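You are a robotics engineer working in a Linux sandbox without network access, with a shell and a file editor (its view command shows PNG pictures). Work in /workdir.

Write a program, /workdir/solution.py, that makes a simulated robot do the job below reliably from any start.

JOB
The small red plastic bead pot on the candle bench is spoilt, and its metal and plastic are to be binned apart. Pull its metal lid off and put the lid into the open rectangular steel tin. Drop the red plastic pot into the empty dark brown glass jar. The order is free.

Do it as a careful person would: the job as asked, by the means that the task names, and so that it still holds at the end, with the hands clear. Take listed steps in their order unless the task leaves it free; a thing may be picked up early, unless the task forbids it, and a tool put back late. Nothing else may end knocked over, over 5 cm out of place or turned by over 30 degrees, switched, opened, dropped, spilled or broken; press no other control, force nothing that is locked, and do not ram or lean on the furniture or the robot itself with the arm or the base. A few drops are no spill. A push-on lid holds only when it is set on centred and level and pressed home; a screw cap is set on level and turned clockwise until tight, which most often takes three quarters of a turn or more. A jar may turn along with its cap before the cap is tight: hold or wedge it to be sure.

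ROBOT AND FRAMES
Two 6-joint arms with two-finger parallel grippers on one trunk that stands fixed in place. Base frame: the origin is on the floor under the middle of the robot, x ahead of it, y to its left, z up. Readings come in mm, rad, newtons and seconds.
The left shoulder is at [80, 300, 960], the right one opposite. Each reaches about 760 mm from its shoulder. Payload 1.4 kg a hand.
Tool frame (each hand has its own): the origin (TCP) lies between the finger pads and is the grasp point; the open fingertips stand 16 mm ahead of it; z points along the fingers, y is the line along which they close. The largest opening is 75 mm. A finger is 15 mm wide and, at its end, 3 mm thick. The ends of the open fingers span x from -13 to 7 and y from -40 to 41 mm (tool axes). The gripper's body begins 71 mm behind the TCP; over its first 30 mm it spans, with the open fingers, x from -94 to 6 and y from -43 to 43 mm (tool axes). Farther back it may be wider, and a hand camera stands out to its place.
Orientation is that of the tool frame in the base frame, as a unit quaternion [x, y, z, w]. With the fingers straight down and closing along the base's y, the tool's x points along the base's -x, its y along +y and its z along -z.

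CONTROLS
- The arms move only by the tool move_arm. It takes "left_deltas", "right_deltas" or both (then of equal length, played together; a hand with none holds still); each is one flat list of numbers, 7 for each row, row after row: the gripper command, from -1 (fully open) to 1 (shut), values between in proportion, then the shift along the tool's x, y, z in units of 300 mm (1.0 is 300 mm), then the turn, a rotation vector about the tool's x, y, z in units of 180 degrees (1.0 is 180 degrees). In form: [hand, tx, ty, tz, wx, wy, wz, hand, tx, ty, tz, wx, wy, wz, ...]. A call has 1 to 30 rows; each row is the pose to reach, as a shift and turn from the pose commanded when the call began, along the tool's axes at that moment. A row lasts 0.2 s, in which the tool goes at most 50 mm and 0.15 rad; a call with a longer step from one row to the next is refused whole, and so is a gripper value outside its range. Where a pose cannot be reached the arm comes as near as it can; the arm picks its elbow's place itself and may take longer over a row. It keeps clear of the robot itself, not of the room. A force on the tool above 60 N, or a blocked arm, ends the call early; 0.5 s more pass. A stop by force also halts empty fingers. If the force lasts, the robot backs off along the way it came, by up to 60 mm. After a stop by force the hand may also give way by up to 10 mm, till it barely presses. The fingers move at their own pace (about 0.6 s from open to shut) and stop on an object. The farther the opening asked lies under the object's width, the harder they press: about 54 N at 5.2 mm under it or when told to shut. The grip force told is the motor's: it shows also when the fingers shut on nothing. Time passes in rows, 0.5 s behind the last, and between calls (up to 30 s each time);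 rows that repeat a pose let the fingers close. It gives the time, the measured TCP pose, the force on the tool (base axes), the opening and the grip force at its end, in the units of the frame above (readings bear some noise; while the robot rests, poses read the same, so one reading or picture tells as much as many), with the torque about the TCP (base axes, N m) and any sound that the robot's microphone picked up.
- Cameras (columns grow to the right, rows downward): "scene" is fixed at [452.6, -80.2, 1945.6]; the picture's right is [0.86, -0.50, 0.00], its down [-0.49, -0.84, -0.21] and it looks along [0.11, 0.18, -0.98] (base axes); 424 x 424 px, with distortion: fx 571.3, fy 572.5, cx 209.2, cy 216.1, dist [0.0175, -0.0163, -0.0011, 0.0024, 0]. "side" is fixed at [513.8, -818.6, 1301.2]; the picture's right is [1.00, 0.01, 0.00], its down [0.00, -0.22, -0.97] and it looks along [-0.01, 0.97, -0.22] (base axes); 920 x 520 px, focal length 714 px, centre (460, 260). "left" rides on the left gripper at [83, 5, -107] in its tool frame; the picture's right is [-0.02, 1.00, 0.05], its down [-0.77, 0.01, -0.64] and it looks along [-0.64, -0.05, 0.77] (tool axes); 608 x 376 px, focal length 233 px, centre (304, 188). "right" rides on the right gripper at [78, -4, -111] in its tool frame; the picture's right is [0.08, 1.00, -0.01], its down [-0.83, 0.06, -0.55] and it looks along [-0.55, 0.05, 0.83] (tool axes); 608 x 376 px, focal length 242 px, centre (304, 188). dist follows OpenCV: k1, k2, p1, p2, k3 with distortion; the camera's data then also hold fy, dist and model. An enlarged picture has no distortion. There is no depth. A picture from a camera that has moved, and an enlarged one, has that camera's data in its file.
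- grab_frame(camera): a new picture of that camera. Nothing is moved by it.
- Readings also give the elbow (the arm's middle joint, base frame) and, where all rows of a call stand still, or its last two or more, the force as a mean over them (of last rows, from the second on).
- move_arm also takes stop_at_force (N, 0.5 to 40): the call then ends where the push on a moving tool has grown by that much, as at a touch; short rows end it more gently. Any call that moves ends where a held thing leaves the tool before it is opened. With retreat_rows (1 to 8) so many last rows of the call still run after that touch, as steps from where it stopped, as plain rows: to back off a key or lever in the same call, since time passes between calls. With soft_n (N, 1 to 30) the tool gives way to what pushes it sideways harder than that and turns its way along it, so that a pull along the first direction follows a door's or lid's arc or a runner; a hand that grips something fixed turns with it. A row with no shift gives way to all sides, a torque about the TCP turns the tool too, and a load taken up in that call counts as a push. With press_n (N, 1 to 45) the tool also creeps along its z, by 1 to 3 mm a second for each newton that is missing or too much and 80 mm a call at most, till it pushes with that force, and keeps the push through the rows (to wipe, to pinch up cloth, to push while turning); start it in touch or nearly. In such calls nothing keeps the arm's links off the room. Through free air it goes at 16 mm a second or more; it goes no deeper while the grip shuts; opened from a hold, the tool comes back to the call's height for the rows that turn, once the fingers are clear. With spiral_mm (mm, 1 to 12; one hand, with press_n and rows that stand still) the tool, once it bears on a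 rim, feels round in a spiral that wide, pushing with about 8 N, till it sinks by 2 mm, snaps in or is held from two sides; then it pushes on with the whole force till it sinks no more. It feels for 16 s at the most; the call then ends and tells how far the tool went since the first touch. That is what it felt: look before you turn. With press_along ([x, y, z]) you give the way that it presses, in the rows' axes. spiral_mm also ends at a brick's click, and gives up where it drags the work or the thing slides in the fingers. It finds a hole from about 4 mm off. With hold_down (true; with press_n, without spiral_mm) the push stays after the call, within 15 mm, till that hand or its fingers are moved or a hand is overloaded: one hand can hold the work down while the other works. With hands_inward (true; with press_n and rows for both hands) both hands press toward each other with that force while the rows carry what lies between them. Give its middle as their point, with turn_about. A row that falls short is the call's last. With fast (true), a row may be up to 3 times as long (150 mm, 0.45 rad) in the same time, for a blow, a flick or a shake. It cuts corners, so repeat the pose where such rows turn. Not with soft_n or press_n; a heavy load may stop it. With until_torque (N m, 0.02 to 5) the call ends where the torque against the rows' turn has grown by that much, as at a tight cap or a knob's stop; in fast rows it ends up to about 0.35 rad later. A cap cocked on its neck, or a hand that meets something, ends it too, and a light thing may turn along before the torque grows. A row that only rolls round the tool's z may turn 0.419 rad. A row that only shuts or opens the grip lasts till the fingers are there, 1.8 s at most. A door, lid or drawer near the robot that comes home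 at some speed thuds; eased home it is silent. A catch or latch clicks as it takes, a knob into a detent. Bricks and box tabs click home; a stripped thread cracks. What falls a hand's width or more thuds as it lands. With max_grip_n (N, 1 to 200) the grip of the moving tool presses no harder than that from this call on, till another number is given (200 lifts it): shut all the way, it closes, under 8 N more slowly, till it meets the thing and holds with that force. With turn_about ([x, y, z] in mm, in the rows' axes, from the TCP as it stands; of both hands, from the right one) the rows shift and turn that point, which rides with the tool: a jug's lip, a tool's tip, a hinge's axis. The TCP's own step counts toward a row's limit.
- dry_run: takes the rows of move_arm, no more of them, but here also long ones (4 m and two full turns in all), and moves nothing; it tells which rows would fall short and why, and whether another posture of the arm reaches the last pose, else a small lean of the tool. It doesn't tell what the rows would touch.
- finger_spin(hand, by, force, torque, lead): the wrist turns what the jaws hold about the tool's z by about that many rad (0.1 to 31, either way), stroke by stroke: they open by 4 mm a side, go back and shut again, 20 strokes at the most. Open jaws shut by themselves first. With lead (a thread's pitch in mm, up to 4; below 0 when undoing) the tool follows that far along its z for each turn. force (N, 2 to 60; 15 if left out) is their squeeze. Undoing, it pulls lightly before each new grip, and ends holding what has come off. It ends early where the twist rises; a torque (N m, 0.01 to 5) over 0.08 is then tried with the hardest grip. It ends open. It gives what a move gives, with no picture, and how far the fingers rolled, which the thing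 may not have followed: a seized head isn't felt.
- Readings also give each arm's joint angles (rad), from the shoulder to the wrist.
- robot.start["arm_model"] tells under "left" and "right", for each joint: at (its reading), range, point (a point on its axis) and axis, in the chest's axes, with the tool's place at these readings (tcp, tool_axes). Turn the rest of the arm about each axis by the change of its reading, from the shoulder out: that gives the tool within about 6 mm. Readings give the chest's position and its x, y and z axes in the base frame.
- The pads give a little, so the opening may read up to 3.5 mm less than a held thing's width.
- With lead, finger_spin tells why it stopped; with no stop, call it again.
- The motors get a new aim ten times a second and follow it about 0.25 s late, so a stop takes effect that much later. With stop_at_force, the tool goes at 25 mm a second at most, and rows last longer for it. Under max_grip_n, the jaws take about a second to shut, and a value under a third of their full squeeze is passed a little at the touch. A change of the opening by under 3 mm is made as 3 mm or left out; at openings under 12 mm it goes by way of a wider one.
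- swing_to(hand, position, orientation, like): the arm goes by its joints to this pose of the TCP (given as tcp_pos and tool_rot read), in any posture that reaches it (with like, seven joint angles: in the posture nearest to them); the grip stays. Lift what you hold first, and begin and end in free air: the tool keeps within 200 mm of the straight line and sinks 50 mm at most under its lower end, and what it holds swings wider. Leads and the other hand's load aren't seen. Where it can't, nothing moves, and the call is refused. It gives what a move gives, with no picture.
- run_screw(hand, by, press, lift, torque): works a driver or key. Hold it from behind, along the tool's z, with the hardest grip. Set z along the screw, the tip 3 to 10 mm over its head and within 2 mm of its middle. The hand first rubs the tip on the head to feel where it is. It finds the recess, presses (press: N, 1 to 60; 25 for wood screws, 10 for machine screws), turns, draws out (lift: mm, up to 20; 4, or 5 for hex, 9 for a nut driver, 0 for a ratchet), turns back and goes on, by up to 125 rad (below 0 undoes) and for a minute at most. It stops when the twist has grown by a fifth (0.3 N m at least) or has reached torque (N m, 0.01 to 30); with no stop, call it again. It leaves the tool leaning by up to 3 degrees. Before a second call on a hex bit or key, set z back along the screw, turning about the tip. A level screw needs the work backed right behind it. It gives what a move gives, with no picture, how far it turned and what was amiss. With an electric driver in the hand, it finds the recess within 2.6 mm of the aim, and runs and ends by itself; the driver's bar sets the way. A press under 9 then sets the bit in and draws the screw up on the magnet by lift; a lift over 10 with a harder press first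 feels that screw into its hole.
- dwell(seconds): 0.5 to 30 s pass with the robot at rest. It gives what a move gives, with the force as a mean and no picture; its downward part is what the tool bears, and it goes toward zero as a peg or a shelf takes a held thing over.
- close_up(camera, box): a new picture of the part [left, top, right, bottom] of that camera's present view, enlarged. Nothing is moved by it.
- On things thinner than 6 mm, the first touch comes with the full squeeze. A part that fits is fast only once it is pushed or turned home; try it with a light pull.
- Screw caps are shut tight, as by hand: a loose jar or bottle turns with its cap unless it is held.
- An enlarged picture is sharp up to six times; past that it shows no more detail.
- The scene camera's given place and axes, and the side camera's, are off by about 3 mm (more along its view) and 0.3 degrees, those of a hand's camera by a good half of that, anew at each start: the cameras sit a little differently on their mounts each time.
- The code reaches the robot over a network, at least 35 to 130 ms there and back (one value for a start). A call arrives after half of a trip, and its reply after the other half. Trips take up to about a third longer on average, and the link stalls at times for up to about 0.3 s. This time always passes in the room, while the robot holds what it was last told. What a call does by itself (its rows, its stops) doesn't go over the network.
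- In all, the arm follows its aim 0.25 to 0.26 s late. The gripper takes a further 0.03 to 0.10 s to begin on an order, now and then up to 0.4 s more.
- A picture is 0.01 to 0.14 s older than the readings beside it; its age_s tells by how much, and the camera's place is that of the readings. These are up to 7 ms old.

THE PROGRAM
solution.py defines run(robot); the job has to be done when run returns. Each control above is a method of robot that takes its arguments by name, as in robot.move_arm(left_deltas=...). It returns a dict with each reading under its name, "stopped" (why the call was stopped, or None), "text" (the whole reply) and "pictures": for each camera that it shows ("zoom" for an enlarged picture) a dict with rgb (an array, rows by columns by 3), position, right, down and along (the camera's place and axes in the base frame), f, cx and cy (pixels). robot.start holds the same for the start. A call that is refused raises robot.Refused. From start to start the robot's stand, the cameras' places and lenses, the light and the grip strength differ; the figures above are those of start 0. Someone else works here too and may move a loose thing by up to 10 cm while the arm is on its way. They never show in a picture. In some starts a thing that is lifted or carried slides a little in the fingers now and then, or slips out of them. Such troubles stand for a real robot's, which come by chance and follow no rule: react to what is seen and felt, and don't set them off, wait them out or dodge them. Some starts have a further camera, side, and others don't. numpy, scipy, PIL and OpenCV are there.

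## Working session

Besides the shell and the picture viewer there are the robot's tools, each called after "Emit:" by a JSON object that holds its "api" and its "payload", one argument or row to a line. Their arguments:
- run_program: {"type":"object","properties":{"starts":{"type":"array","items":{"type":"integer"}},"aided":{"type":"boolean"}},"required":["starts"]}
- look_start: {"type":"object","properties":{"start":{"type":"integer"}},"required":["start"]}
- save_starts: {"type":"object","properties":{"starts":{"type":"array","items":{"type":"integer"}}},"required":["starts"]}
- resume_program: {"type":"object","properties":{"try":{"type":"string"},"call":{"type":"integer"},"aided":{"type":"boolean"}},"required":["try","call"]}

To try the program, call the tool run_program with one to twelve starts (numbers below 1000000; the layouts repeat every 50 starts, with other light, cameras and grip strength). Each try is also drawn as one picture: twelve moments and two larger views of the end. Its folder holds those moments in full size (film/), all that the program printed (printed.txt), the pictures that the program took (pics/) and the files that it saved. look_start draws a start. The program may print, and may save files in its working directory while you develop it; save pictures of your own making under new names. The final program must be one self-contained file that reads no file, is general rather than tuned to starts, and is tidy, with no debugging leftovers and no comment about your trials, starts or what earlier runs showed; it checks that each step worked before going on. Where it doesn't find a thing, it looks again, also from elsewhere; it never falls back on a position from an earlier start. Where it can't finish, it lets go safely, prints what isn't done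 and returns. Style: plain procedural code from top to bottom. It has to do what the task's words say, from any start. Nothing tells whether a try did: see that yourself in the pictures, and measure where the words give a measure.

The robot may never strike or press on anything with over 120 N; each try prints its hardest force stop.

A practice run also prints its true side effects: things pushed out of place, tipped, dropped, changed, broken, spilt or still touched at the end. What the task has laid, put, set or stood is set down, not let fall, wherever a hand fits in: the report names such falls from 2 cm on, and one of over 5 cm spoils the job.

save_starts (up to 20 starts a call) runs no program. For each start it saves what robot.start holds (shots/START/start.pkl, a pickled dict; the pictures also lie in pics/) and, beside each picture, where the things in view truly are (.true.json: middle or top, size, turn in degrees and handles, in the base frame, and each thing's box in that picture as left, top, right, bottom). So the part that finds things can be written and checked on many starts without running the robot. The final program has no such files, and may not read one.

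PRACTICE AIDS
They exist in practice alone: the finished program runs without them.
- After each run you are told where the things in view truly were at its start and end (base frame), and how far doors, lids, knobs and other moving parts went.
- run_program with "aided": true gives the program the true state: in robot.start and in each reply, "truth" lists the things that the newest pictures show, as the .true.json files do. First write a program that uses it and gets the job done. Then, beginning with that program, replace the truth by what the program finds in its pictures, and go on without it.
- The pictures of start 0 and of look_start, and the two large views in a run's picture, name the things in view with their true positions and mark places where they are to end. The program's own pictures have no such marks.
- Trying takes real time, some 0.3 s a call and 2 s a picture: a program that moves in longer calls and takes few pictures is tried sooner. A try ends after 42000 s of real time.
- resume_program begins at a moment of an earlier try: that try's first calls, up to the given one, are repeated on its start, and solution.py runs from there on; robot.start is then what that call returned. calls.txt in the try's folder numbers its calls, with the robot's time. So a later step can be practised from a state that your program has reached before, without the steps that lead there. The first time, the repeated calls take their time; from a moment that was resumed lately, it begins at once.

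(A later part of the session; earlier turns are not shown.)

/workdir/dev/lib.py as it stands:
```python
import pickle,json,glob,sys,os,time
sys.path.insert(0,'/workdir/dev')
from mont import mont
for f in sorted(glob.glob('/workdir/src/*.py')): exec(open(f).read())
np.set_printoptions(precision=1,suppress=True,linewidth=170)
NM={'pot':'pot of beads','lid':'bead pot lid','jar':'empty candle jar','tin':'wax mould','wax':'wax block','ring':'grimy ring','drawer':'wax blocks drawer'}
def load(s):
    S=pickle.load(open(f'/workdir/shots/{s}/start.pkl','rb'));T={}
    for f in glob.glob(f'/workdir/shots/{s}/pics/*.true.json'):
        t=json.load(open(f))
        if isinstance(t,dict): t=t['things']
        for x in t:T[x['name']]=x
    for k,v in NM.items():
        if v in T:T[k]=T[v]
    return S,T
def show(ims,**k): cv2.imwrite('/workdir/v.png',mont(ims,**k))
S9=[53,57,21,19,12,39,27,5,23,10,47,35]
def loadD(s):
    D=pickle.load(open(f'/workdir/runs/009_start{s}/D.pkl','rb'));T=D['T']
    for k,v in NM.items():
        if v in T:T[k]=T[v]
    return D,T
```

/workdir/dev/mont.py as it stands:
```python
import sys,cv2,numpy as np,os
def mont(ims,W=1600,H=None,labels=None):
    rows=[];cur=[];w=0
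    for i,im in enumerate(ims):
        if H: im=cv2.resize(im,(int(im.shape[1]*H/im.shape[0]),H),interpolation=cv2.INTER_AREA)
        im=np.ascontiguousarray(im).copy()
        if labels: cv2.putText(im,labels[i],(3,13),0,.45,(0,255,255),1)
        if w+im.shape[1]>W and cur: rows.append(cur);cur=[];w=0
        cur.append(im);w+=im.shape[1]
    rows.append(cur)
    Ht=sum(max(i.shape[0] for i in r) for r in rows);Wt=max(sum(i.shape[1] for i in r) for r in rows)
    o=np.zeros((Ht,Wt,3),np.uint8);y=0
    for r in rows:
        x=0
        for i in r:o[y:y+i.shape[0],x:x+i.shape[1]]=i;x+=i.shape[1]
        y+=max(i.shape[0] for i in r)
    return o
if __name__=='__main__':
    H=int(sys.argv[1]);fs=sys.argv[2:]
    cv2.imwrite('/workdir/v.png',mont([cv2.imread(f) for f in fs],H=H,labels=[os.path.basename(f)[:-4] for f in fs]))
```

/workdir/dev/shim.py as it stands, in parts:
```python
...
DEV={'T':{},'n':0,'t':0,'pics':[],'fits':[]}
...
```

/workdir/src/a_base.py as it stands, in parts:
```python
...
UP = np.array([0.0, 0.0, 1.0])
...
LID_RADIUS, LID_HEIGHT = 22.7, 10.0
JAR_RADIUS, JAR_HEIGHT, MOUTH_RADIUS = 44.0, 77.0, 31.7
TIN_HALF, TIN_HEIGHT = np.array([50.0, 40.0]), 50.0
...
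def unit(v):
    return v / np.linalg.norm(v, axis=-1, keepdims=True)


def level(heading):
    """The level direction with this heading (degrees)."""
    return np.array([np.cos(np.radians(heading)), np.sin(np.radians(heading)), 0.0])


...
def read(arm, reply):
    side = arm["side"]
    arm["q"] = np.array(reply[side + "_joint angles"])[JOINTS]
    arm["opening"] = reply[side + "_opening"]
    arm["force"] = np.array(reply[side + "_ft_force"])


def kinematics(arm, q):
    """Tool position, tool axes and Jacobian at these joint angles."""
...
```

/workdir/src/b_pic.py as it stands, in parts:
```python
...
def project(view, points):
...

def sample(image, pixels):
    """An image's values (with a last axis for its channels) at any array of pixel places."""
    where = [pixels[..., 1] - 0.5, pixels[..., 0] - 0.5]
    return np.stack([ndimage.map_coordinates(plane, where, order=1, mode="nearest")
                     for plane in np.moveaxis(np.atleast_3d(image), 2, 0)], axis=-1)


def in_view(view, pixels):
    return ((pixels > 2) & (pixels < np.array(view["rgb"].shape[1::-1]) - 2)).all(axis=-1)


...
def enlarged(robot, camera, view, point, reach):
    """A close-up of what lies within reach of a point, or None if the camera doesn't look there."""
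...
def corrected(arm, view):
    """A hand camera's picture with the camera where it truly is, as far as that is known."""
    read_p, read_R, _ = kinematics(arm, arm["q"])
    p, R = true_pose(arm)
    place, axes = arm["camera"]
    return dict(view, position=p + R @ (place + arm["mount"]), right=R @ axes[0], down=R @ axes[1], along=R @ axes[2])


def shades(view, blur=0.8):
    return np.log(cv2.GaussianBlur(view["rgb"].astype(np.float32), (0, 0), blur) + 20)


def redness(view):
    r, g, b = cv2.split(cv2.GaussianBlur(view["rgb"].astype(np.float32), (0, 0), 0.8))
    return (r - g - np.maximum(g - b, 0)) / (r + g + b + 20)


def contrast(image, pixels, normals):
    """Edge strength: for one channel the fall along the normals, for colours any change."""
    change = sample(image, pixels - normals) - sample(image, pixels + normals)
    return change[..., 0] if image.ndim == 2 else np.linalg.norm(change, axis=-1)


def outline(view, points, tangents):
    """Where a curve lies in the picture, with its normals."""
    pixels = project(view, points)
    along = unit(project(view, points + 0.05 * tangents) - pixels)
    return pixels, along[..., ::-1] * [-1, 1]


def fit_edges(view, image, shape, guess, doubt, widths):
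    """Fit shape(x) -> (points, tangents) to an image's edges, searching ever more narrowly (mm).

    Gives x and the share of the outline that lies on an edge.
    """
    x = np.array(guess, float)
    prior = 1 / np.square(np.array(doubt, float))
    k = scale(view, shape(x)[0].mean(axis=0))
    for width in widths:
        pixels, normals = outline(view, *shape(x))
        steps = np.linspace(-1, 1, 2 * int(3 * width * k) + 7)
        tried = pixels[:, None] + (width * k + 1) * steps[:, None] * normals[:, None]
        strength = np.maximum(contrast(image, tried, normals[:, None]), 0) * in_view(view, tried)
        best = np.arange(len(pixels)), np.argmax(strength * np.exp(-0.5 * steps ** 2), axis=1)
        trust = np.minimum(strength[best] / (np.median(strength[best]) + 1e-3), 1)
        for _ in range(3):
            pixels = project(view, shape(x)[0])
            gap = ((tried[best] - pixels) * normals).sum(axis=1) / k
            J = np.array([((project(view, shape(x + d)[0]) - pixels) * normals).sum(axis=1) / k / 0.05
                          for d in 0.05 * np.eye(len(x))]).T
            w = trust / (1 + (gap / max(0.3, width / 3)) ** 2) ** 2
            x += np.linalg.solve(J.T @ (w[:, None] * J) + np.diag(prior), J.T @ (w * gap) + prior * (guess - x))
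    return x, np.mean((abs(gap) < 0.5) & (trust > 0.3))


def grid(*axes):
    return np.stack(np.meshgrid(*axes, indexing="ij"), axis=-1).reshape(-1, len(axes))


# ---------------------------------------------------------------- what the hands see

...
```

```bash
cd /workdir && python - <<'E'
import re
s=open('src/b_pic.py').read()
s=s.replace("    read_p, read_R, _ = kinematics(arm, arm[\"q\"])\n","")
a=s.index('def sample(');b=s.index('def in_view(')
s=s[:a]+'''def sample(image, pixels):
    """An image's values (with a last axis for its channels) at any array of pixel places."""
    count = pixels.size // 2
    where = np.resize((pixels - 0.5).astype(np.float32), (count // 512 + 1, 512, 2))
    values = cv2.remap(image, where, None, cv2.INTER_LINEAR, borderMode=cv2.BORDER_REPLICATE)
    return values.reshape(where.size // 2, -1)[:count].reshape(*pixels.shape[:-1], -1)


'''+s[b:]
a=s.index('# ---------------------------------------------------------------- what the hands see')
hands=s[a:];s=s[:a]
s=s.replace('''def fit_edges(''','''def edge_scores(view, image, points, tangents, blur, cap):
    """How well each point of a curve, or of many curves, lies on an edge that is blurred by so many pixels."""
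    pixels, normals = outline(view, points, tangents)
    strength = contrast(cv2.GaussianBlur(image, (0, 0), blur), pixels, 2 * blur * normals)
    return np.minimum(strength / cap, 1) * in_view(view, pixels)


def fit_edges(''')
open('src/b_pic.py','w').write(s)
open('src/d_hands.py','w').write(hands)
E
cat > src/c_scene.py <<'E'
# ---------------------------------------------------------------- what the scene camera sees

def ring(middle, radius, count=48):
    """Points and tangents of a level circle."""
    out = np.array([level(heading) for heading in np.arange(count) * 360 / count + 3])
    return middle + radius * out, np.cross(UP, out)


def blobs(view, image, height, inner, outer):
    """Places at a height, best first, where a disc is higher in an image than a ring all round it."""
    places = grid(np.arange(300, 900, 3.0), np.arange(-600, 600, 3.0), [height]).reshape(200, 400, 3)
    pixels = project(view, places)
    plan = cv2.GaussianBlur(sample(image, pixels), (0, 0), 0.6)
    size = 2 * round(inner / 3) + 1
    disc = cv2.getStructuringElement(cv2.MORPH_ELLIPSE, (size, size))
    around = [np.roll(plan, np.round(step[:2] / 3).astype(int), (0, 1)) for step in ring(0, outer, 16)[0]]
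    score = (cv2.filter2D(plan, -1, disc / disc.sum()) - np.percentile(around, 80, axis=0)) * in_view(view, pixels)
    peaks = (score == ndimage.maximum_filter(score, 11)) & (score > 0.03)
    return places[peaks][np.argsort(-score[peaks])]


def darkness(view):
    return -shades(view).mean(axis=2)


def see_ring(robot, guess, radius, spread, look=shades, height_doubt=0.01):
    """Find a level circle near a guess in a close-up of the scene. Gives its middle or None."""
    view = enlarged(robot, "scene", robot.start["pictures"]["scene"], guess, radius + spread + 8)
    if view is None:
        return None
    image = look(view)
    steps = np.arange(-spread, spread + 0.1, 0.8)
    shifts = grid(steps, steps, [0])
    points, tangents = ring(guess, radius)
    score = edge_scores(view, image, points + shifts[:, None], tangents, 0.6, 0.1).mean(axis=1)
    middle, share = fit_edges(view, image, lambda x: ring(x, radius, 96), guess + shifts[score.argmax()],
                              [50, 50, height_doubt], [1.5, 1, 0.8, 0.6])
    return middle if score.max() > 0.35 and share > 0.5 else None


def find_jar(robot, bench, height_doubt=0.01):
    """The middle of the jar's dark mouth, or None."""
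    view = picture(robot, "scene")
    for guess in blobs(view, darkness(view), bench + JAR_HEIGHT, 28, 62)[:3]:
        mouth = see_ring(robot, guess, MOUTH_RADIUS, 20, darkness, height_doubt)
        if mouth is not None:
            return mouth
    return None


def find_lid(robot, height, height_doubt=0.01):
    """The middle of the lid's top, which lies at this height and bears a pale label, or None."""
    view = picture(robot, "scene")
    for guess in blobs(view, -darkness(view), height, 11, 21)[:8]:
        top = see_ring(robot, guess, LID_RADIUS - 0.5, 10, shades, height_doubt)
        if top is not None:
            return top
    return None


def find_edge(robot, foot):
    """The bench's front edge, as its distance from a place on the bench and the heading across it, or None."""
    view = picture(robot, "scene")
    image = shades(view)
    gaps, headings = np.arange(25, 260, 1.5), np.arange(-20, 20.1, 0.5)
    score = []
    for heading in headings:
        along = level(heading + 90)
        points = foot - gaps[:, None, None] * level(heading) + (np.linspace(-200, 200, 40) - foot[1])[:, None] * along
        score.append(np.percentile(edge_scores(view, image, points, along, 0.5, 0.5), 35, axis=1))
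    best = np.max(score, axis=0)
    lines = np.flatnonzero((best > max(0.3 * best.max(), 0.08)) & (best == ndimage.maximum_filter(best, 7)))
    return (gaps[lines[0]], headings[np.argmax(score, axis=0)[lines[0]]]) if len(lines) else None


E
sed -i 's/44.0, 77.0, 31.7/44.0, 77.0, 31.9/' src/a_base.py
cat > dev/t5.py <<'E'
exec(open('dev/lib.py').read())
for s in range(60):
    S,T=load(s);v=S['pictures']['scene'];zb=T['pot']['centre'][2]-20
    picture=lambda r,c:v
    t0=time.time()
    b=blobs(v,darkness(v),zb+77,28,62);dj=np.linalg.norm(b[:,:2]-T['jar']['centre'][:2],axis=1)
    b=blobs(v,-darkness(v),zb+50,11,21);dl=np.linalg.norm(b[:,:2]-T['pot']['centre'][:2],axis=1)
    foot=np.r_[T['pot']['centre'][:2],zb];e=find_edge(None,foot)
    dr=T['drawer'];n=unit((np.array(dr['centre'])-dr['handles'][0])*[1,1,0]);g=(foot-dr['handles'][0])@n
    print(s,dj.argmin(),'%.0f'%dj.min(),dl.argmin(),'%.0f'%dl.min(),e and '%.0f %.1f'%(g-e[0],e[1]-np.degrees(np.arctan2(n[1],n[0]))),end=' | ')
print(time.time()-t0)
E
python dev/t5.py
```

```text
0 0 4 0 6 33 -0.1 | 1 0 7 1 12 26 0.0 | 2 0 7 0 12 25 -0.1 | 3 0 8 1 9 24 -0.1 | 4 0 3 2 3 30 -0.5 | 5 0 5 1 4 33 0.7 | 6 0 6 1 3 29 -0.2 | 7 0 11 1 13 36 -0.2 | 8 0 5 1 1 26 -0.1 | 9 0 5 2 5 26 -0.3 | 10 0 6 2 2 29 -0.1 | 11 0 4 0 9 27 0.2 | 12 0 6 0 4 28 0.3 | 13 0 10 1 10 32 -0.0 | 14 0 6 2 2 22 -0.4 | 15 0 9 1 11 28 -0.3 | 16 0 11 0 7 23 -0.0 | 17 0 2 0 8 33 -0.1 | 18 0 1 0 2 32 -0.1 | 19 0 3 0 6 27 0.1 | 20 0 5 2 8 27 0.1 | 21 0 8 0 8 23 -0.0 | 22 0 3 0 0 28 0.5 | 23 0 8 1 6 29 -0.3 | 24 0 7 0 11 25 1.6 | 25 0 5 1 13 27 -0.3 | 26 0 1 0 2 30 -0.0 | 27 0 2 2 6 29 -0.0 | 28 0 5 2 8 31 -0.7 | 29 0 8 0 8 33 -0.4 | 30 0 4 0 2 29 0.4 | 31 0 4 1 6 35 -0.1 | 32 0 11 0 14 26 -0.3 | 33 0 3 1 6 25 -0.5 | 34 0 8 1 8 32 0.3 | 35 0 1 6 11 52 16.1 |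 36 0 7 0 5 27 -0.1 | 37 0 10 0 11 25 -0.0 | 38 0 10 1 6 30 -0.3 | 39 0 2 1 6 29 -0.3 | 40 0 7 0 7 26 0.3 | 41 0 11 1 5 30 1.6 | 42 0 6 1 4 21 -0.1 | 43 0 5 0 9 33 -0.2 | 44 0 4 1 12 28 0.1 | 45 0 9 0 14 37 -0.2 | 46 0 3 0 9 36 0.4 | 47 0 3 2 6 26 -0.5 | 48 0 13 1 4 22 -0.1 | 49 0 11 0 9 22 0.6 | 50 0 10 1 6 26 0.4 | 51 0 1 1 7 29 0.0 | 52 0 4 1 7 29 -0.1 | 53 0 1 0 2 26 0.4 | 54 0 3 1 7 34 0.0 | 55 0 6 1 10 35 -0.3 | 56 0 8 1 6 24 -0.2 | 57 0 4 1 4 25 -0.2 | 58 0 8 1 11 32 0.4 | 59 0 2 1 4 32 -0.3 | 0.1546187400817871
```

```bash
cd /workdir && python dev/mont.py 530 shots/{35,24,41}/pics/000_scene.png
```

```text
(no output)
```

View /workdir/v.png

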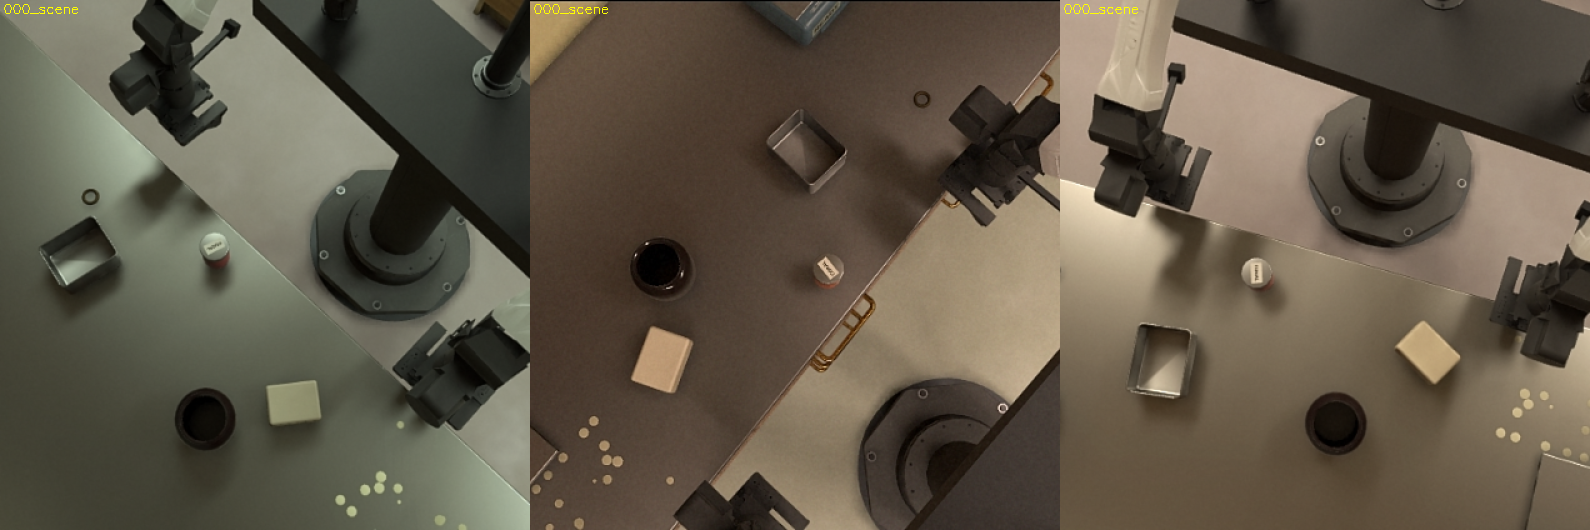

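```bash
cd /workdir && python - <<'E'
s=open('src/c_scene.py').read()
a=s.index('def find_edge(')
s=s[:a]+'''def find_edge(robot, foot):
    """The bench's front edge, as its distance from a place on the bench and the heading across it, or None."""
    view = picture(robot, "scene")
    image = shades(view) - shades(view, 4)
    gaps, headings = np.arange(25, 260, 1.5), np.arange(-20, 20.1, 0.5)
    score = []
    for heading in headings:
        along = level(heading + 90)
        points = foot - gaps[:, None, None] * level(heading) + (np.linspace(-220, 220, 60) - foot[1])[:, None] * along
        score.append(edge_scores(view, image, points, along, 0.5, 0.1).mean(axis=1))
    best = np.max(score, axis=0)
    nearest = np.argmax(best > 0.8 * best.max()) + 1
    return (gaps[nearest], headings[np.argmax(score, axis=0)[nearest]]) if best.max() > 0.4 else None


'''
s=s.replace("blobs(view, -darkness(view), height, 11, 21)[:8]","blobs(view, 2 * redness(view) - darkness(view), height, 15, 36)[:8]").replace("LID_RADIUS - 0.5, 10,","LID_RADIUS - 0.5, 20,").replace("np.percentile(around, 80, axis=0)","np.percentile(around, 70, axis=0)")
open('src/c_scene.py','w').write(s)
E
sed -i 's/blobs(v,-darkness(v),zb+50,11,21)/blobs(v,2*redness(v)-darkness(v),zb+50,15,36)/' dev/t5.py; python dev/t5.py
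```

```text
0 0 6 2 7 35 -0.1 | 1 0 7 0 7 29 0.5 | 2 0 7 0 6 29 2.9 | 3 0 9 0 6 35 3.4 | 4 0 3 0 5 34 1.0 | 5 0 6 0 7 44 4.2 | 6 0 6 2 5 29 -0.2 | 7 0 9 2 10 39 0.8 | 8 0 7 0 4 31 2.4 | 9 0 8 3 3 29 -0.3 | 10 0 4 1 1 32 0.4 | 11 0 6 0 6 30 0.7 | 12 0 1 6 28 35 2.3 | 13 0 8 2 9 38 1.5 | 14 0 7 2 2 27 0.6 | 15 0 5 0 7 35 2.2 | 16 0 5 1 9 30 1.0 | 17 0 3 0 1 39 1.9 | 18 0 3 0 4 35 0.9 | 19 0 2 2 2 29 0.6 | 20 0 8 9 5 32 0.1 | 21 0 5 0 10 29 1.5 | 22 0 4 0 3 38 2.5 | 23 0 8 3 9 40 1.2 | 24 0 7 4 6 31 1.1 | 25 0 5 0 1 28 -0.3 | 26 0 1 0 3 42 4.0 | 27 0 2 2 2 35 1.0 | 28 0 4 4 3 33 -0.7 | 29 0 6 1 7 42 2.6 | 30 0 4 2 4 37 2.9 | 31 0 7 0 6 44 2.9 | 32 0 9 1 9 29 0.2 | 33 0 5 1 4 33 1.5 | 34 0 8 0 13 39 3.8 | 35 0 4 20 7 33 2.1 | 36 0 7 0 6 32 2.4 | 37 0 9 0 6 28 1.5 | 38 0 7 2 6 38 3.2 | 39 0 6 4 2 39 2.7 | 40 0 7 0 5 29 3.3 | 41 0 11 1 1 31 1.1 | 42 0 6 5 6 25 0.9 | 43 0 5 0 5 38 2.3 | 44 0 3 0 4 34 3.1 | 45 0 9 0 8 44 1.3 | 46 0 3 0 3 44 3.4 | 47 0 4 10 4 30 0.0 | 48 0 13 1 9 28 2.9 | 49 0 11 2 11 25 2.6 | 50 0 12 3 4 27 0.4 | 51 0 1 2 0 32 2.0 | 52 0 1 1 3 34 3.4 | 53 0 3 4 1 26 0.4 | 54 0 3 0 6 39 1.0 | 55 0 9 2 8 39 0.7 | 56 0 7 0 6 29 2.8 | 57 0 7 6 6 31 0.3 | 58 0 8 4 7 34 0.9 | 59 0 1 0 6 38 0.7 | 0.19302630424499512
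```

```bash
cd /workdir && python - <<'E'
s=open('src/c_scene.py').read()
a=s.index("    best = np.max(score, axis=0)")
s=s[:a]+'''    best = np.max(score, axis=1).argmax()
    lines = score[best]
    return (gaps[np.argmax(lines > 0.8 * lines.max())], headings[best]) if lines.max() > 0.3 else None


'''
s=s.replace("along, 0.5, 0.1)","along, 0.5, 0.2)")
open('src/c_scene.py','w').write(s)
E
cat > dev/t5.py <<'E'
exec(open('dev/lib.py').read())
R={};E=[]
for s in range(60):
    S,T=load(s);v=S['pictures']['scene'];zb=T['pot']['centre'][2]-20
    picture=lambda r,c:v
    det=np.linalg.norm(shades(v,0.5)-shades(v,1.5),axis=2);red=redness(v);redh=red-cv2.GaussianBlur(red,(0,0),15)
    for n,(im,a,b) in dict(a=(-darkness(v),11,21),b=(-darkness(v),8,20),c=(det*5,18,48),d=(det*5+2*redh,18,48),e=(det*5-.5*darkness(v)+redh,12,42),f=(det*5,12,45),g=(det*5+2*redh,21,54)).items():
        B=blobs(v,im,zb+50,a,b);dl=np.linalg.norm(B[:,:2]-T['pot']['centre'][:2],axis=1);R.setdefault(n,[]).append((dl.argmin(),dl.min()))
        if n=='d' and dl.argmin()>2: print(s,B[:dl.argmin(),:2].astype(int).tolist()[:8])
    foot=np.r_[T['pot']['centre'][:2],zb];e=find_edge(None,foot)
    dr=T['drawer'];n=unit((np.array(dr['centre'])-dr['handles'][0])*[1,1,0]);g=(foot-dr['handles'][0])@n
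    E.append((g-e[0],e[1]-np.degrees(np.arctan2(n[1],n[0]))))
for n,r in R.items(): r=np.array(r);print(n,np.sort(r[:,0])[-12:],r[:,0].mean(),r[:,1].max())
E=np.array(E);print(np.sort(E,0)[[0,1,2,30,-3,-2,-1]].T)
E
python dev/t5.py
```

```text
0 [[318, 345], [474, 18], [441, 459], [639, 468], [435, 570], [450, 438], [432, 270], [480, -54]]
1 [[315, 315], [393, -78], [399, -120], [768, 411], [660, 33]]
2 [[720, 27], [300, -330], [453, -450], [420, -54], [417, -9]]
3 [[300, -345], [681, 6], [648, -303], [462, -471], [312, 303], [636, 240], [576, 273], [729, -279]]
4 [[333, 336], [705, 27], [666, 351], [390, 330], [771, 42], [426, -93], [435, -147], [474, 417]]
5 [[324, -336], [717, 3], [621, 252], [435, -600], [675, 237], [684, 342], [717, -24]]
6 [[321, 345], [702, 66], [828, 462], [402, -120], [663, 363], [387, 333], [666, 396]]
7 [[654, 63], [336, -333], [315, 333]]
9 [[336, 333], [705, 345], [705, 327], [720, 18], [690, 252], [639, 273]]
10 [[315, 336], [696, 15], [684, 315], [684, 297], [615, 240], [486, 462], [495, 279], [858, 477]]
11 [[300, -342], [480, -6], [801, -564], [387, -489], [420, -264], [474, -69], [717, 15], [417, -501]]
12 [[453, -51], [684, -33], [405, -558]]
13 [[657, -3], [648, 312], [648, 294], [333, 327]]
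14 [[369, -411], [651, -402], [486, -267], [306, -324], [435, -381], [429, -255], [426, 39], [429, 0]]
15 [[696, 63], [315, -345], [657, -273], [498, -294]]
16 [[894, -510], [369, -492], [300, -330], [495, -12], [495, -57], [609, -333], [675, -297], [405, -258]]
17 [[699, 54], [321, -336], [333, 321]]
18 [[693, 120], [327, -330], [318, 324], [366, 318]]
19 [[300, 333], [468, -45], [468, -24], [399, 459], [480, -105], [687, 111], [453, 195], [420, 267]]
20 [[303, -330], [504, 6], [357, 351], [621, -330], [354, 309], [414, -252], [378, 288], [642, -219]]
21 [[300, 327], [390, 459], [426, 258], [372, 336], [522, 381], [441, 441], [306, -273], [330, -363]]
22 [[300, -324], [390, -441], [492, -63], [492, -39], [444, -417], [486, -111], [450, -549], [360, -339]]
23 [[300, -306], [318, 324], [504, -72], [492, 384], [516, -363], [498, 6], [408, -384], [711, 102]]
24 [[546, -567], [864, -273], [885, -255], [435, 72], [441, -21], [666, 132], [420, -261], [672, 153]]
25 [[321, 336], [633, 426], [375, -36], [771, 579], [681, 87], [633, 405], [627, 318], [378, -63]]
26 [[711, -3], [330, -330], [636, -315]]
27 [[321, 324], [315, -318], [708, 240], [693, -60], [456, 405], [897, 597], [867, 264], [375, 327]]
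30 [[303, -330], [426, -42], [681, -18]]
31 [[867, 225], [321, -351], [705, 39], [411, 390], [603, 405]]
32 [[321, 312], [687, 81], [465, 396], [420, 3]]
33 [[693, -27], [702, -9], [303, -342], [402, 270]]
34 [[708, -3], [327, -315], [633, 261], [699, 339]]
35 [[654, -267], [330, 360], [306, -348], [420, -432], [345, -471], [408, -459], [408, -267], [486, 264]]
37 [[897, -396], [315, -315], [687, 126], [315, 333], [846, -390]]
38 [[684, -24], [315, -333], [663, 306], [663, 276]]
39 [[321, -330], [699, -60], [867, 261], [648, 186], [717, 255], [873, 240]]
40 [[324, -330], [300, 309], [666, 153]]
41 [[303, -333], [381, -420], [501, -267], [300, 318], [441, -402], [522, -360], [729, 105], [711, 114]]
42 [[300, 336], [390, -555], [672, -33], [675, -51], [441, 411], [414, -90], [813, 321], [666, 315]]
43 [[693, 12], [318, -333], [339, 327], [702, 33], [666, 309], [387, -333]]
44 [[300, -333], [702, 60], [414, 393]]
45 [[693, -6], [318, -342], [336, 318], [666, 315], [603, 240]]
46 [[321, -342], [321, 318], [702, 33]]
47 [[300, 324], [366, 462], [489, 291], [753, 528], [354, -333], [426, 252], [435, 408], [351, -297]]
48 [[678, 27], [621, 258], [630, 342], [318, -333]]
49 [[303, 324], [669, 75], [402, -12], [309, -327]]
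50 [[699, 144], [327, 327], [624, 441], [621, 459]]
51 [[321, 339], [672, 45], [615, 273], [624, 348]]
52 [[315, 336], [726, 18], [318, -318], [708, 318], [876, 486], [645, 255], [879, 381]]
53 [[303, 327], [564, -435], [354, 336], [429, 258], [747, -267], [657, -300], [363, 393], [411, -363]]
54 [[327, -327], [708, 42], [336, 333], [717, 63], [660, 360], [654, 276], [594, 294]]
55 [[324, 342], [846, 372], [690, 324], [723, -9], [690, 306], [321, -321], [393, 339], [627, 237]]
57 [[300, 489], [474, 324], [366, -354], [342, 351], [402, 276], [300, 345], [372, 483], [492, 360]]
58 [[426, -60], [432, -405], [300, -327], [411, -285], [657, 99], [411, 396], [435, -501], [426, 27]]
59 [[315, -351], [732, 27], [699, 264]]
a [ 1.  1.  1.  2.  2.  2.  2.  2.  3.  3.  4. 13.] 1.0 14.142135623730951
b [ 2.  2.  2.  2.  3.  3.  3.  3.  3.  4.  5. 15.] 1.35 15.132745950421556
c [12. 12. 13. 13. 13. 13. 14. 15. 16. 17. 20. 22.] 7.1 15.652475842498529
d [12. 13. 13. 14. 15. 15. 15. 15. 17. 18. 18. 19.] 7.4 20.396078054371138
e [ 4.  4.  4.  4.  4.  4.  6.  6.  7.  7. 10. 21.] 2.5833333333333335 18.681541692269406
f [16. 16. 17. 18. 19. 19. 19. 20. 23. 24. 25. 28.] 9.066666666666666 19.697715603592208
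g [10. 10. 11. 12. 12. 13. 13. 13. 14. 15. 15. 16.] 6.8 17.46424919657298
[[21.  23.  23.3 29.1 37.6 38.4 38.5]
 [-0.7 -0.7 -0.5 -0.1  0.6  0.6  0.6]]
```

```bash
cd /workdir && cat > src/c_scene.py <<'E'
# ---------------------------------------------------------------- what the scene camera sees

def ring(middle, radius, count=48):
    """Points and tangents of a level circle."""
    out = np.array([level(heading) for heading in np.arange(count) * 360 / count + 3])
    return middle + radius * out, np.cross(UP, out)


def blobs(view, image, height, inner, outer):
    """Places at a height, best first, where a disc is higher in an image than a ring round it."""
    places = grid(np.arange(360, 900, 3.0), np.arange(-540, 540, 3.0), [height]).reshape(180, 360, 3)
    pixels = project(view, places)
    plan = cv2.GaussianBlur(sample(image, pixels), (0, 0), 0.6)
    size = 2 * round(inner / 3) + 1
    disc = cv2.getStructuringElement(cv2.MORPH_ELLIPSE, (size, size))
    around = [np.roll(plan, np.round(step[:2] / 3).astype(int), (0, 1)) for step in ring(0, outer, 16)[0]]
    score = (cv2.filter2D(plan, -1, disc / disc.sum()) - np.percentile(around, 80, axis=0)) * in_view(view, pixels)
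    peaks = (score == ndimage.maximum_filter(score, 15)) & (score > 0.03)
    return places[peaks][np.argsort(-score[peaks])]


def see_ring(robot, guess, radius, spread, look=shades, height_doubt=0.01):
    """Find a level circle near a guess in a close-up of the scene. Gives its middle or None."""
    view = enlarged(robot, "scene", robot.start["pictures"]["scene"], guess, radius + spread + 8)
    if view is None:
        return None
    image = look(view)
    steps = np.arange(-spread, spread + 0.1, 0.8)
    shifts = grid(steps, steps, [0])
    points, tangents = ring(guess, radius)
    score = edge_scores(view, image, points + shifts[:, None], tangents, 0.6, 0.1).mean(axis=1)
    middle, share = fit_edges(view, image, lambda x: ring(x, radius, 96), guess + shifts[score.argmax()],
                              [50, 50, height_doubt], [1.5, 1, 0.8, 0.6])
    DEV['ring']=(round(score.max(),2),round(share,2))
    return middle if score.max() > 0.35 and share > 0.5 else None


def find_jar(robot, height, height_doubt=0.01):
    """The middle of the jar's dark mouth, which lies at about this height, or None."""
    view = picture(robot, "scene")
    for guess in blobs(view, darkness(view), height, 28, 62)[:3]:
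        mouth = see_ring(robot, guess, MOUTH_RADIUS, 20, darkness, height_doubt)
        if mouth is not None:
            return mouth
    return None


def find_lid(robot, bench, height, height_doubt=0.01):
    """The middle of the lid's top, which lies at about this height, or None."""
    view = picture(robot, "scene")
    detail = np.linalg.norm(shades(view, 0.5) - shades(view, 1.5), axis=2)
    guesses = blobs(view, 5 * detail + 2 * redness(view) - darkness(view) / 2, height, 12, 42)
    for guess in guesses[(inset(bench, guesses) > 15) & (guesses[:, 1] < 150)][:8]:
        top = see_ring(robot, guess, LID_RADIUS - 0.5, 20, shades, height_doubt)
        if top is not None:
            return top
    return None


def inset(bench, places):
    """How far places lie behind the bench's front edge."""
    return places @ level(bench["heading"]) - bench["edge"]


def find_bench(robot, height):
    """The bench whose top has this height: the heading across its front edge, and how far off that is."""
    view = picture(robot, "scene")
    image = shades(view) - shades(view, 4)
    edges, headings = np.arange(620, 340, -1.5), np.arange(-20, 20.1, 0.5)
    score = []
    for heading in headings:
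        along = level(heading + 90)
        points = height * UP + edges[:, None, None] * level(heading) + np.linspace(-220, 220, 60)[:, None] * along
        score.append(edge_scores(view, image, points, along, 0.5, 0.2).mean(axis=1))
    best = np.max(score, axis=1).argmax()
    if score[best].max() < 0.25:
        return None
    return {"height": height, "heading": headings[best], "edge": edges[np.argmax(score[best] > 0.8 * score[best].max())]}


E
python - <<'E'
s=open('src/b_pic.py').read()
s=s.replace('''def redness(''','''def darkness(view):
    return -shades(view).mean(axis=2)


def redness(''')
open('src/b_pic.py','w').write(s)
E
echo "DEV={}" >> dev/lib.py
cat > dev/t5.py <<'E'
exec(open('dev/lib.py').read())
R={};E=[]
for s in range(60):
    S,T=load(s);v=S['pictures']['scene'];zb=T['pot']['centre'][2]-20
    picture=lambda r,c:v
    bench=find_bench(None,zb)
    det=np.linalg.norm(shades(v,0.5)-shades(v,1.5),axis=2);red=redness(v)
    for n,(im,a,b) in dict(a=(-darkness(v),11,21),d=(det*5+2*red,18,48),e=(det*5-.5*darkness(v)+2*red,12,42),f=(det*5-.5*darkness(v)+2*red,18,45)).items():
        B=blobs(v,im,zb+50,a,b);B=B[(inset(bench,B)>15)&(B[:,1]<150)];dl=np.linalg.norm(B[:,:2]-T['pot']['centre'][:2],axis=1);R.setdefault(n,[]).append((dl.argmin(),dl.min()))
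    dr=T['drawer'];n=unit((np.array(dr['centre'])-dr['handles'][0])*[1,1,0])
    E.append((-inset(bench,np.array(dr['handles'][0])),bench['heading']-np.degrees(np.arctan2(n[1],n[0])),inset(bench,np.array(T['pot']['centre'])),bench['edge'],inset(bench,np.array(T['wax']['centre'])),T['wax']['centre'][1]-T['pot']['centre'][1]))
for n,r in R.items(): r=np.array(r);print(n,np.sort(r[:,0])[-12:],r[:,0].mean(),r[:,1].max())
E=np.array(E);print(np.sort(E,0)[[0,1,2,30,-3,-2,-1]].T)
for s in S9:
    D,T=loadD(s);zb=T['pot']['centre'][2]-20;o=[]
    for n,k,r,h,look,off in(('spot','lid',22.2,50,shades,0),('sjar','jar',31.9,77,darkness,0),('sjar','jar',22.2,50,shades,0),('stin','tin',22.2,50,shades,25),('stin','tin',31.9,50,darkness,0)):
        enlarged=lambda *a:D[n];c=np.r_[T[k]['centre'][:2],zb+h];DEV['ring']=None
        x=see_ring(None,c+[off,off,0],r,20,look,100);o+=[DEV['ring'] and '%.2f/%.2f'%DEV['ring'],x if x is None else x-c]
    print(s,*o)
E
python dev/t5.py
```

```text
a [0. 0. 0. 0. 0. 0. 0. 0. 0. 1. 1. 2.] 0.06666666666666667 15.652475842498529
d [2. 2. 2. 3. 3. 3. 3. 3. 3. 3. 4. 4.] 1.2333333333333334 18.601075237738275
e [1. 1. 2. 2. 2. 2. 2. 2. 2. 2. 3. 5.] 0.8833333333333333 19.697715603592208
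f [1. 1. 1. 1. 1. 1. 1. 1. 1. 2. 2. 2.] 0.5 14.422205101855956
[[ 20.8  21.6  22.8  29.3  37.2  37.9  39.1]
 [ -0.9  -0.7  -0.7  -0.1   0.6   0.6   1.1]
 [ 37.4  39.8  42.7  54.5  65.7  67.6  68.4]
 [438.5 441.5 447.5 483.5 510.5 515.  516.5]
 [ 48.1  61.6  61.8 126.4 171.9 175.1 175.8]
 [225.  230.  230.  293.  341.  341.  349. ]]Traceback (most recent call last):
  File "/workdir/dev/t5.py", line 18, in <module>
    x=see_ring(None,c+[off,off,0],r,20,look,100);o+=[DEV['ring'] and '%.2f/%.2f'%DEV['ring'],x if x is None else x-c]
  File "<string>", line 24, in see_ring
AttributeError: 'NoneType' object has no attribute 'start'
```

```bash
cd /workdir && python - <<'E'
s=open('src/c_scene.py').read()
s=s.replace('''    detail = np.linalg.norm(shades(view, 0.5) - shades(view, 1.5), axis=2)
    guesses = blobs(view, 5 * detail + 2 * redness(view) - darkness(view) / 2, height, 12, 42)
''','''    guesses = blobs(view, -darkness(view), height, 11, 21)
''')
open('src/c_scene.py','w').write(s)
E
cat > dev/t6.py <<'E'
exec(open('dev/lib.py').read())
class rb: start={'pictures':{'scene':0}}
for s in S9:
    D,T=loadD(s);zb=T['pot']['centre'][2]-20;o=[]
    for n,k,r,h,look,off in(('spot','lid',22.2,50,shades,0),('sjar','jar',31.9,77,darkness,0),('sjar','jar',22.2,50,shades,0),('stin','tin',22.2,50,shades,25),('stin','tin',31.9,50,darkness,0)):
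        enlarged=lambda *a:D[n];c=np.r_[T[k]['centre'][:2],zb+h];DEV['ring']=None
        x=see_ring(rb,c+[off,off,0],r,20,look,100);o+=[DEV['ring'] and '%.2f/%.2f'%DEV['ring'],x if x is None else x-c]
    print(s,*o)
E
python dev/t6.py
```

```text
53 0.87/0.88 [-1.7  0.2  1.5] 0.78/0.77 [-1.8  2.1 -8.9] 0.80/0.60 [ -8.8  -0.9 -18.8] 0.71/0.49 None 0.31/0.46 None
57 0.93/0.94 [ 0.8 -4.8  7. ] 0.70/0.61 [ 1.  -5.   0.7] 0.66/0.40 None None None None None
21 0.90/0.84 [-3.6 -5.1 -0.1] 0.74/0.84 [-4.7 -2.5 -8.5] 0.69/0.62 [-14.2 -12.6  -1.4] None None None None
19 0.96/0.96 [-1.8  1.3 -5. ] 0.76/0.71 [-1.9  0.3  3.7] 0.76/0.75 [  1.4  22.1 -12.5] 0.68/0.56 [12.6 10.9 12.5] 0.17/0.34 None
12 0.95/0.93 [-1.6  2.4 13.1] 0.93/0.74 [-2.5  0.2  8.8] 0.70/0.72 [ 18.7 -13.5   4.7] 0.65/0.60 [17.7 27.5  2.8] 0.36/0.54 [-19.8  -7.2  -4.6]
39 0.80/0.81 [ 3.4 -3.4 -8.8] 0.92/0.71 [-5.8 -0.2 13.1] 0.65/0.58 [ 6.5 16.6 16.1] 0.68/0.51 [ 17.3  14.5 -11.5] 0.24/0.42 None
27 0.85/0.86 [ 1.1 -1.2 -5.7] 0.92/0.72 [-4.7 -1.1 10.7] 0.76/0.58 [  9.2 -15.2   9. ] 0.58/0.58 [10.3 21.7 -7. ] 0.26/0.50 None
5 0.84/0.73 [ 3.6  3.3 -1.1] 0.92/0.76 [-3.9  5.8 14.9] 0.66/0.62 [ -3.1 -17.1   1.5] 0.78/0.58 [ 22.8  17.4 -23.4] 0.27/0.46 None
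23 0.98/1.00 [ 8.8  2.3 -2.4] 1.00/0.88 [7.4 1.7 8. ] 0.73/0.69 [-10.   -3.5   1.7] 0.67/0.45 None 0.30/0.55 None
10 0.86/0.91 [ 1.6  2.  -3.3] 0.89/0.79 [-5.7 -0.9  8.7] 0.65/0.65 [  7.2 -19.4   1.7] 0.56/0.56 [ 29.3  24.3 -10.7] 0.20/0.42 None
47 0.94/0.93 [-0. -4. -0.] 0.80/0.65 [ 0.1 -5.8  3.6] 0.67/0.46 None 0.64/0.48 None 0.20/0.38 None
35 1.00/0.99 [ 0.3 -1.3 -5.6] 0.93/0.86 [ 1.2 -0.5 -5.7] 0.62/0.52 [-8.   5.3  0.7] 0.70/0.49 None 0.36/0.44 None
```

```bash
cd /workdir && python - <<'E'
s=open('src/b_pic.py').read()
s=s.replace('''def darkness(''','''def detail(view):
    return shades(view) - shades(view, 4)


def darkness(''')
open('src/b_pic.py','w').write(s)
s=open('src/c_scene.py').read()
s=s.replace("image = shades(view) - shades(view, 4)","image = detail(view)").replace("20, shades,","20, detail,").replace("look=shades","look=detail")
open('src/c_scene.py','w').write(s)
E
sed -i 's/shades/detail/g' dev/t6.py; python dev/t6.py | sed 's/\[[^]]*\]//3g'
```

```text
53 0.81/0.89 [-1.3  0.3  3.7] 0.78/0.77 [-1.8  2.1 -8.9] 0.74/0.64  0.62/0.43 None 0.31/0.46 None
57 0.91/0.93 [ 1.  -5.   7.7] 0.70/0.61 [ 1.  -5.   0.7] 0.64/0.56  None None None None
21 0.80/0.85 [-2.6 -5.1  4.2] 0.74/0.84 [-4.7 -2.5 -8.5] 0.64/0.66  None None None None
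19 0.85/0.84 [-1.8  1.2 -4.2] 0.76/0.71 [-1.9  0.3  3.7] 0.76/0.78  0.55/0.58  0.17/0.34 None
12 0.97/0.98 [-1.6  3.2 14.7] 0.93/0.74 [-2.5  0.2  8.8] 0.70/0.75  0.52/0.54  0.36/0.54 
39 0.75/0.80 [ 3.3 -3.2 -8.2] 0.92/0.71 [-5.8 -0.2 13.1] 0.62/0.61  0.52/0.52  0.24/0.42 None
27 0.80/0.86 [ 1.  -1.2 -5.1] 0.92/0.72 [-4.7 -1.1 10.7] 0.69/0.64  0.53/0.50 None 0.26/0.50 None
5 0.75/0.72 [ 3.5  3.4 -0.4] 0.92/0.76 [-3.9  5.8 14.9] 0.65/0.61  0.51/0.31 None 0.27/0.46 None
23 0.92/0.95 [ 9.   2.3 -3.2] 1.00/0.88 [7.4 1.7 8. ] 0.58/0.68  0.51/0.42 None 0.30/0.55 None
10 0.78/0.88 [ 1.6  2.  -3.4] 0.89/0.79 [-5.7 -0.9  8.7] 0.64/0.67  0.53/0.47 None 0.20/0.42 None
47 0.93/0.93 [-0.  -4.  -0.2] 0.80/0.65 [ 0.1 -5.8  3.6] 0.65/0.50 None 0.55/0.36 None 0.20/0.38 None
35 0.94/0.99 [ 0.4 -1.1 -5.1] 0.93/0.86 [ 1.2 -0.5 -5.7] 0.56/0.67  0.59/0.58  0.36/0.44 None
```

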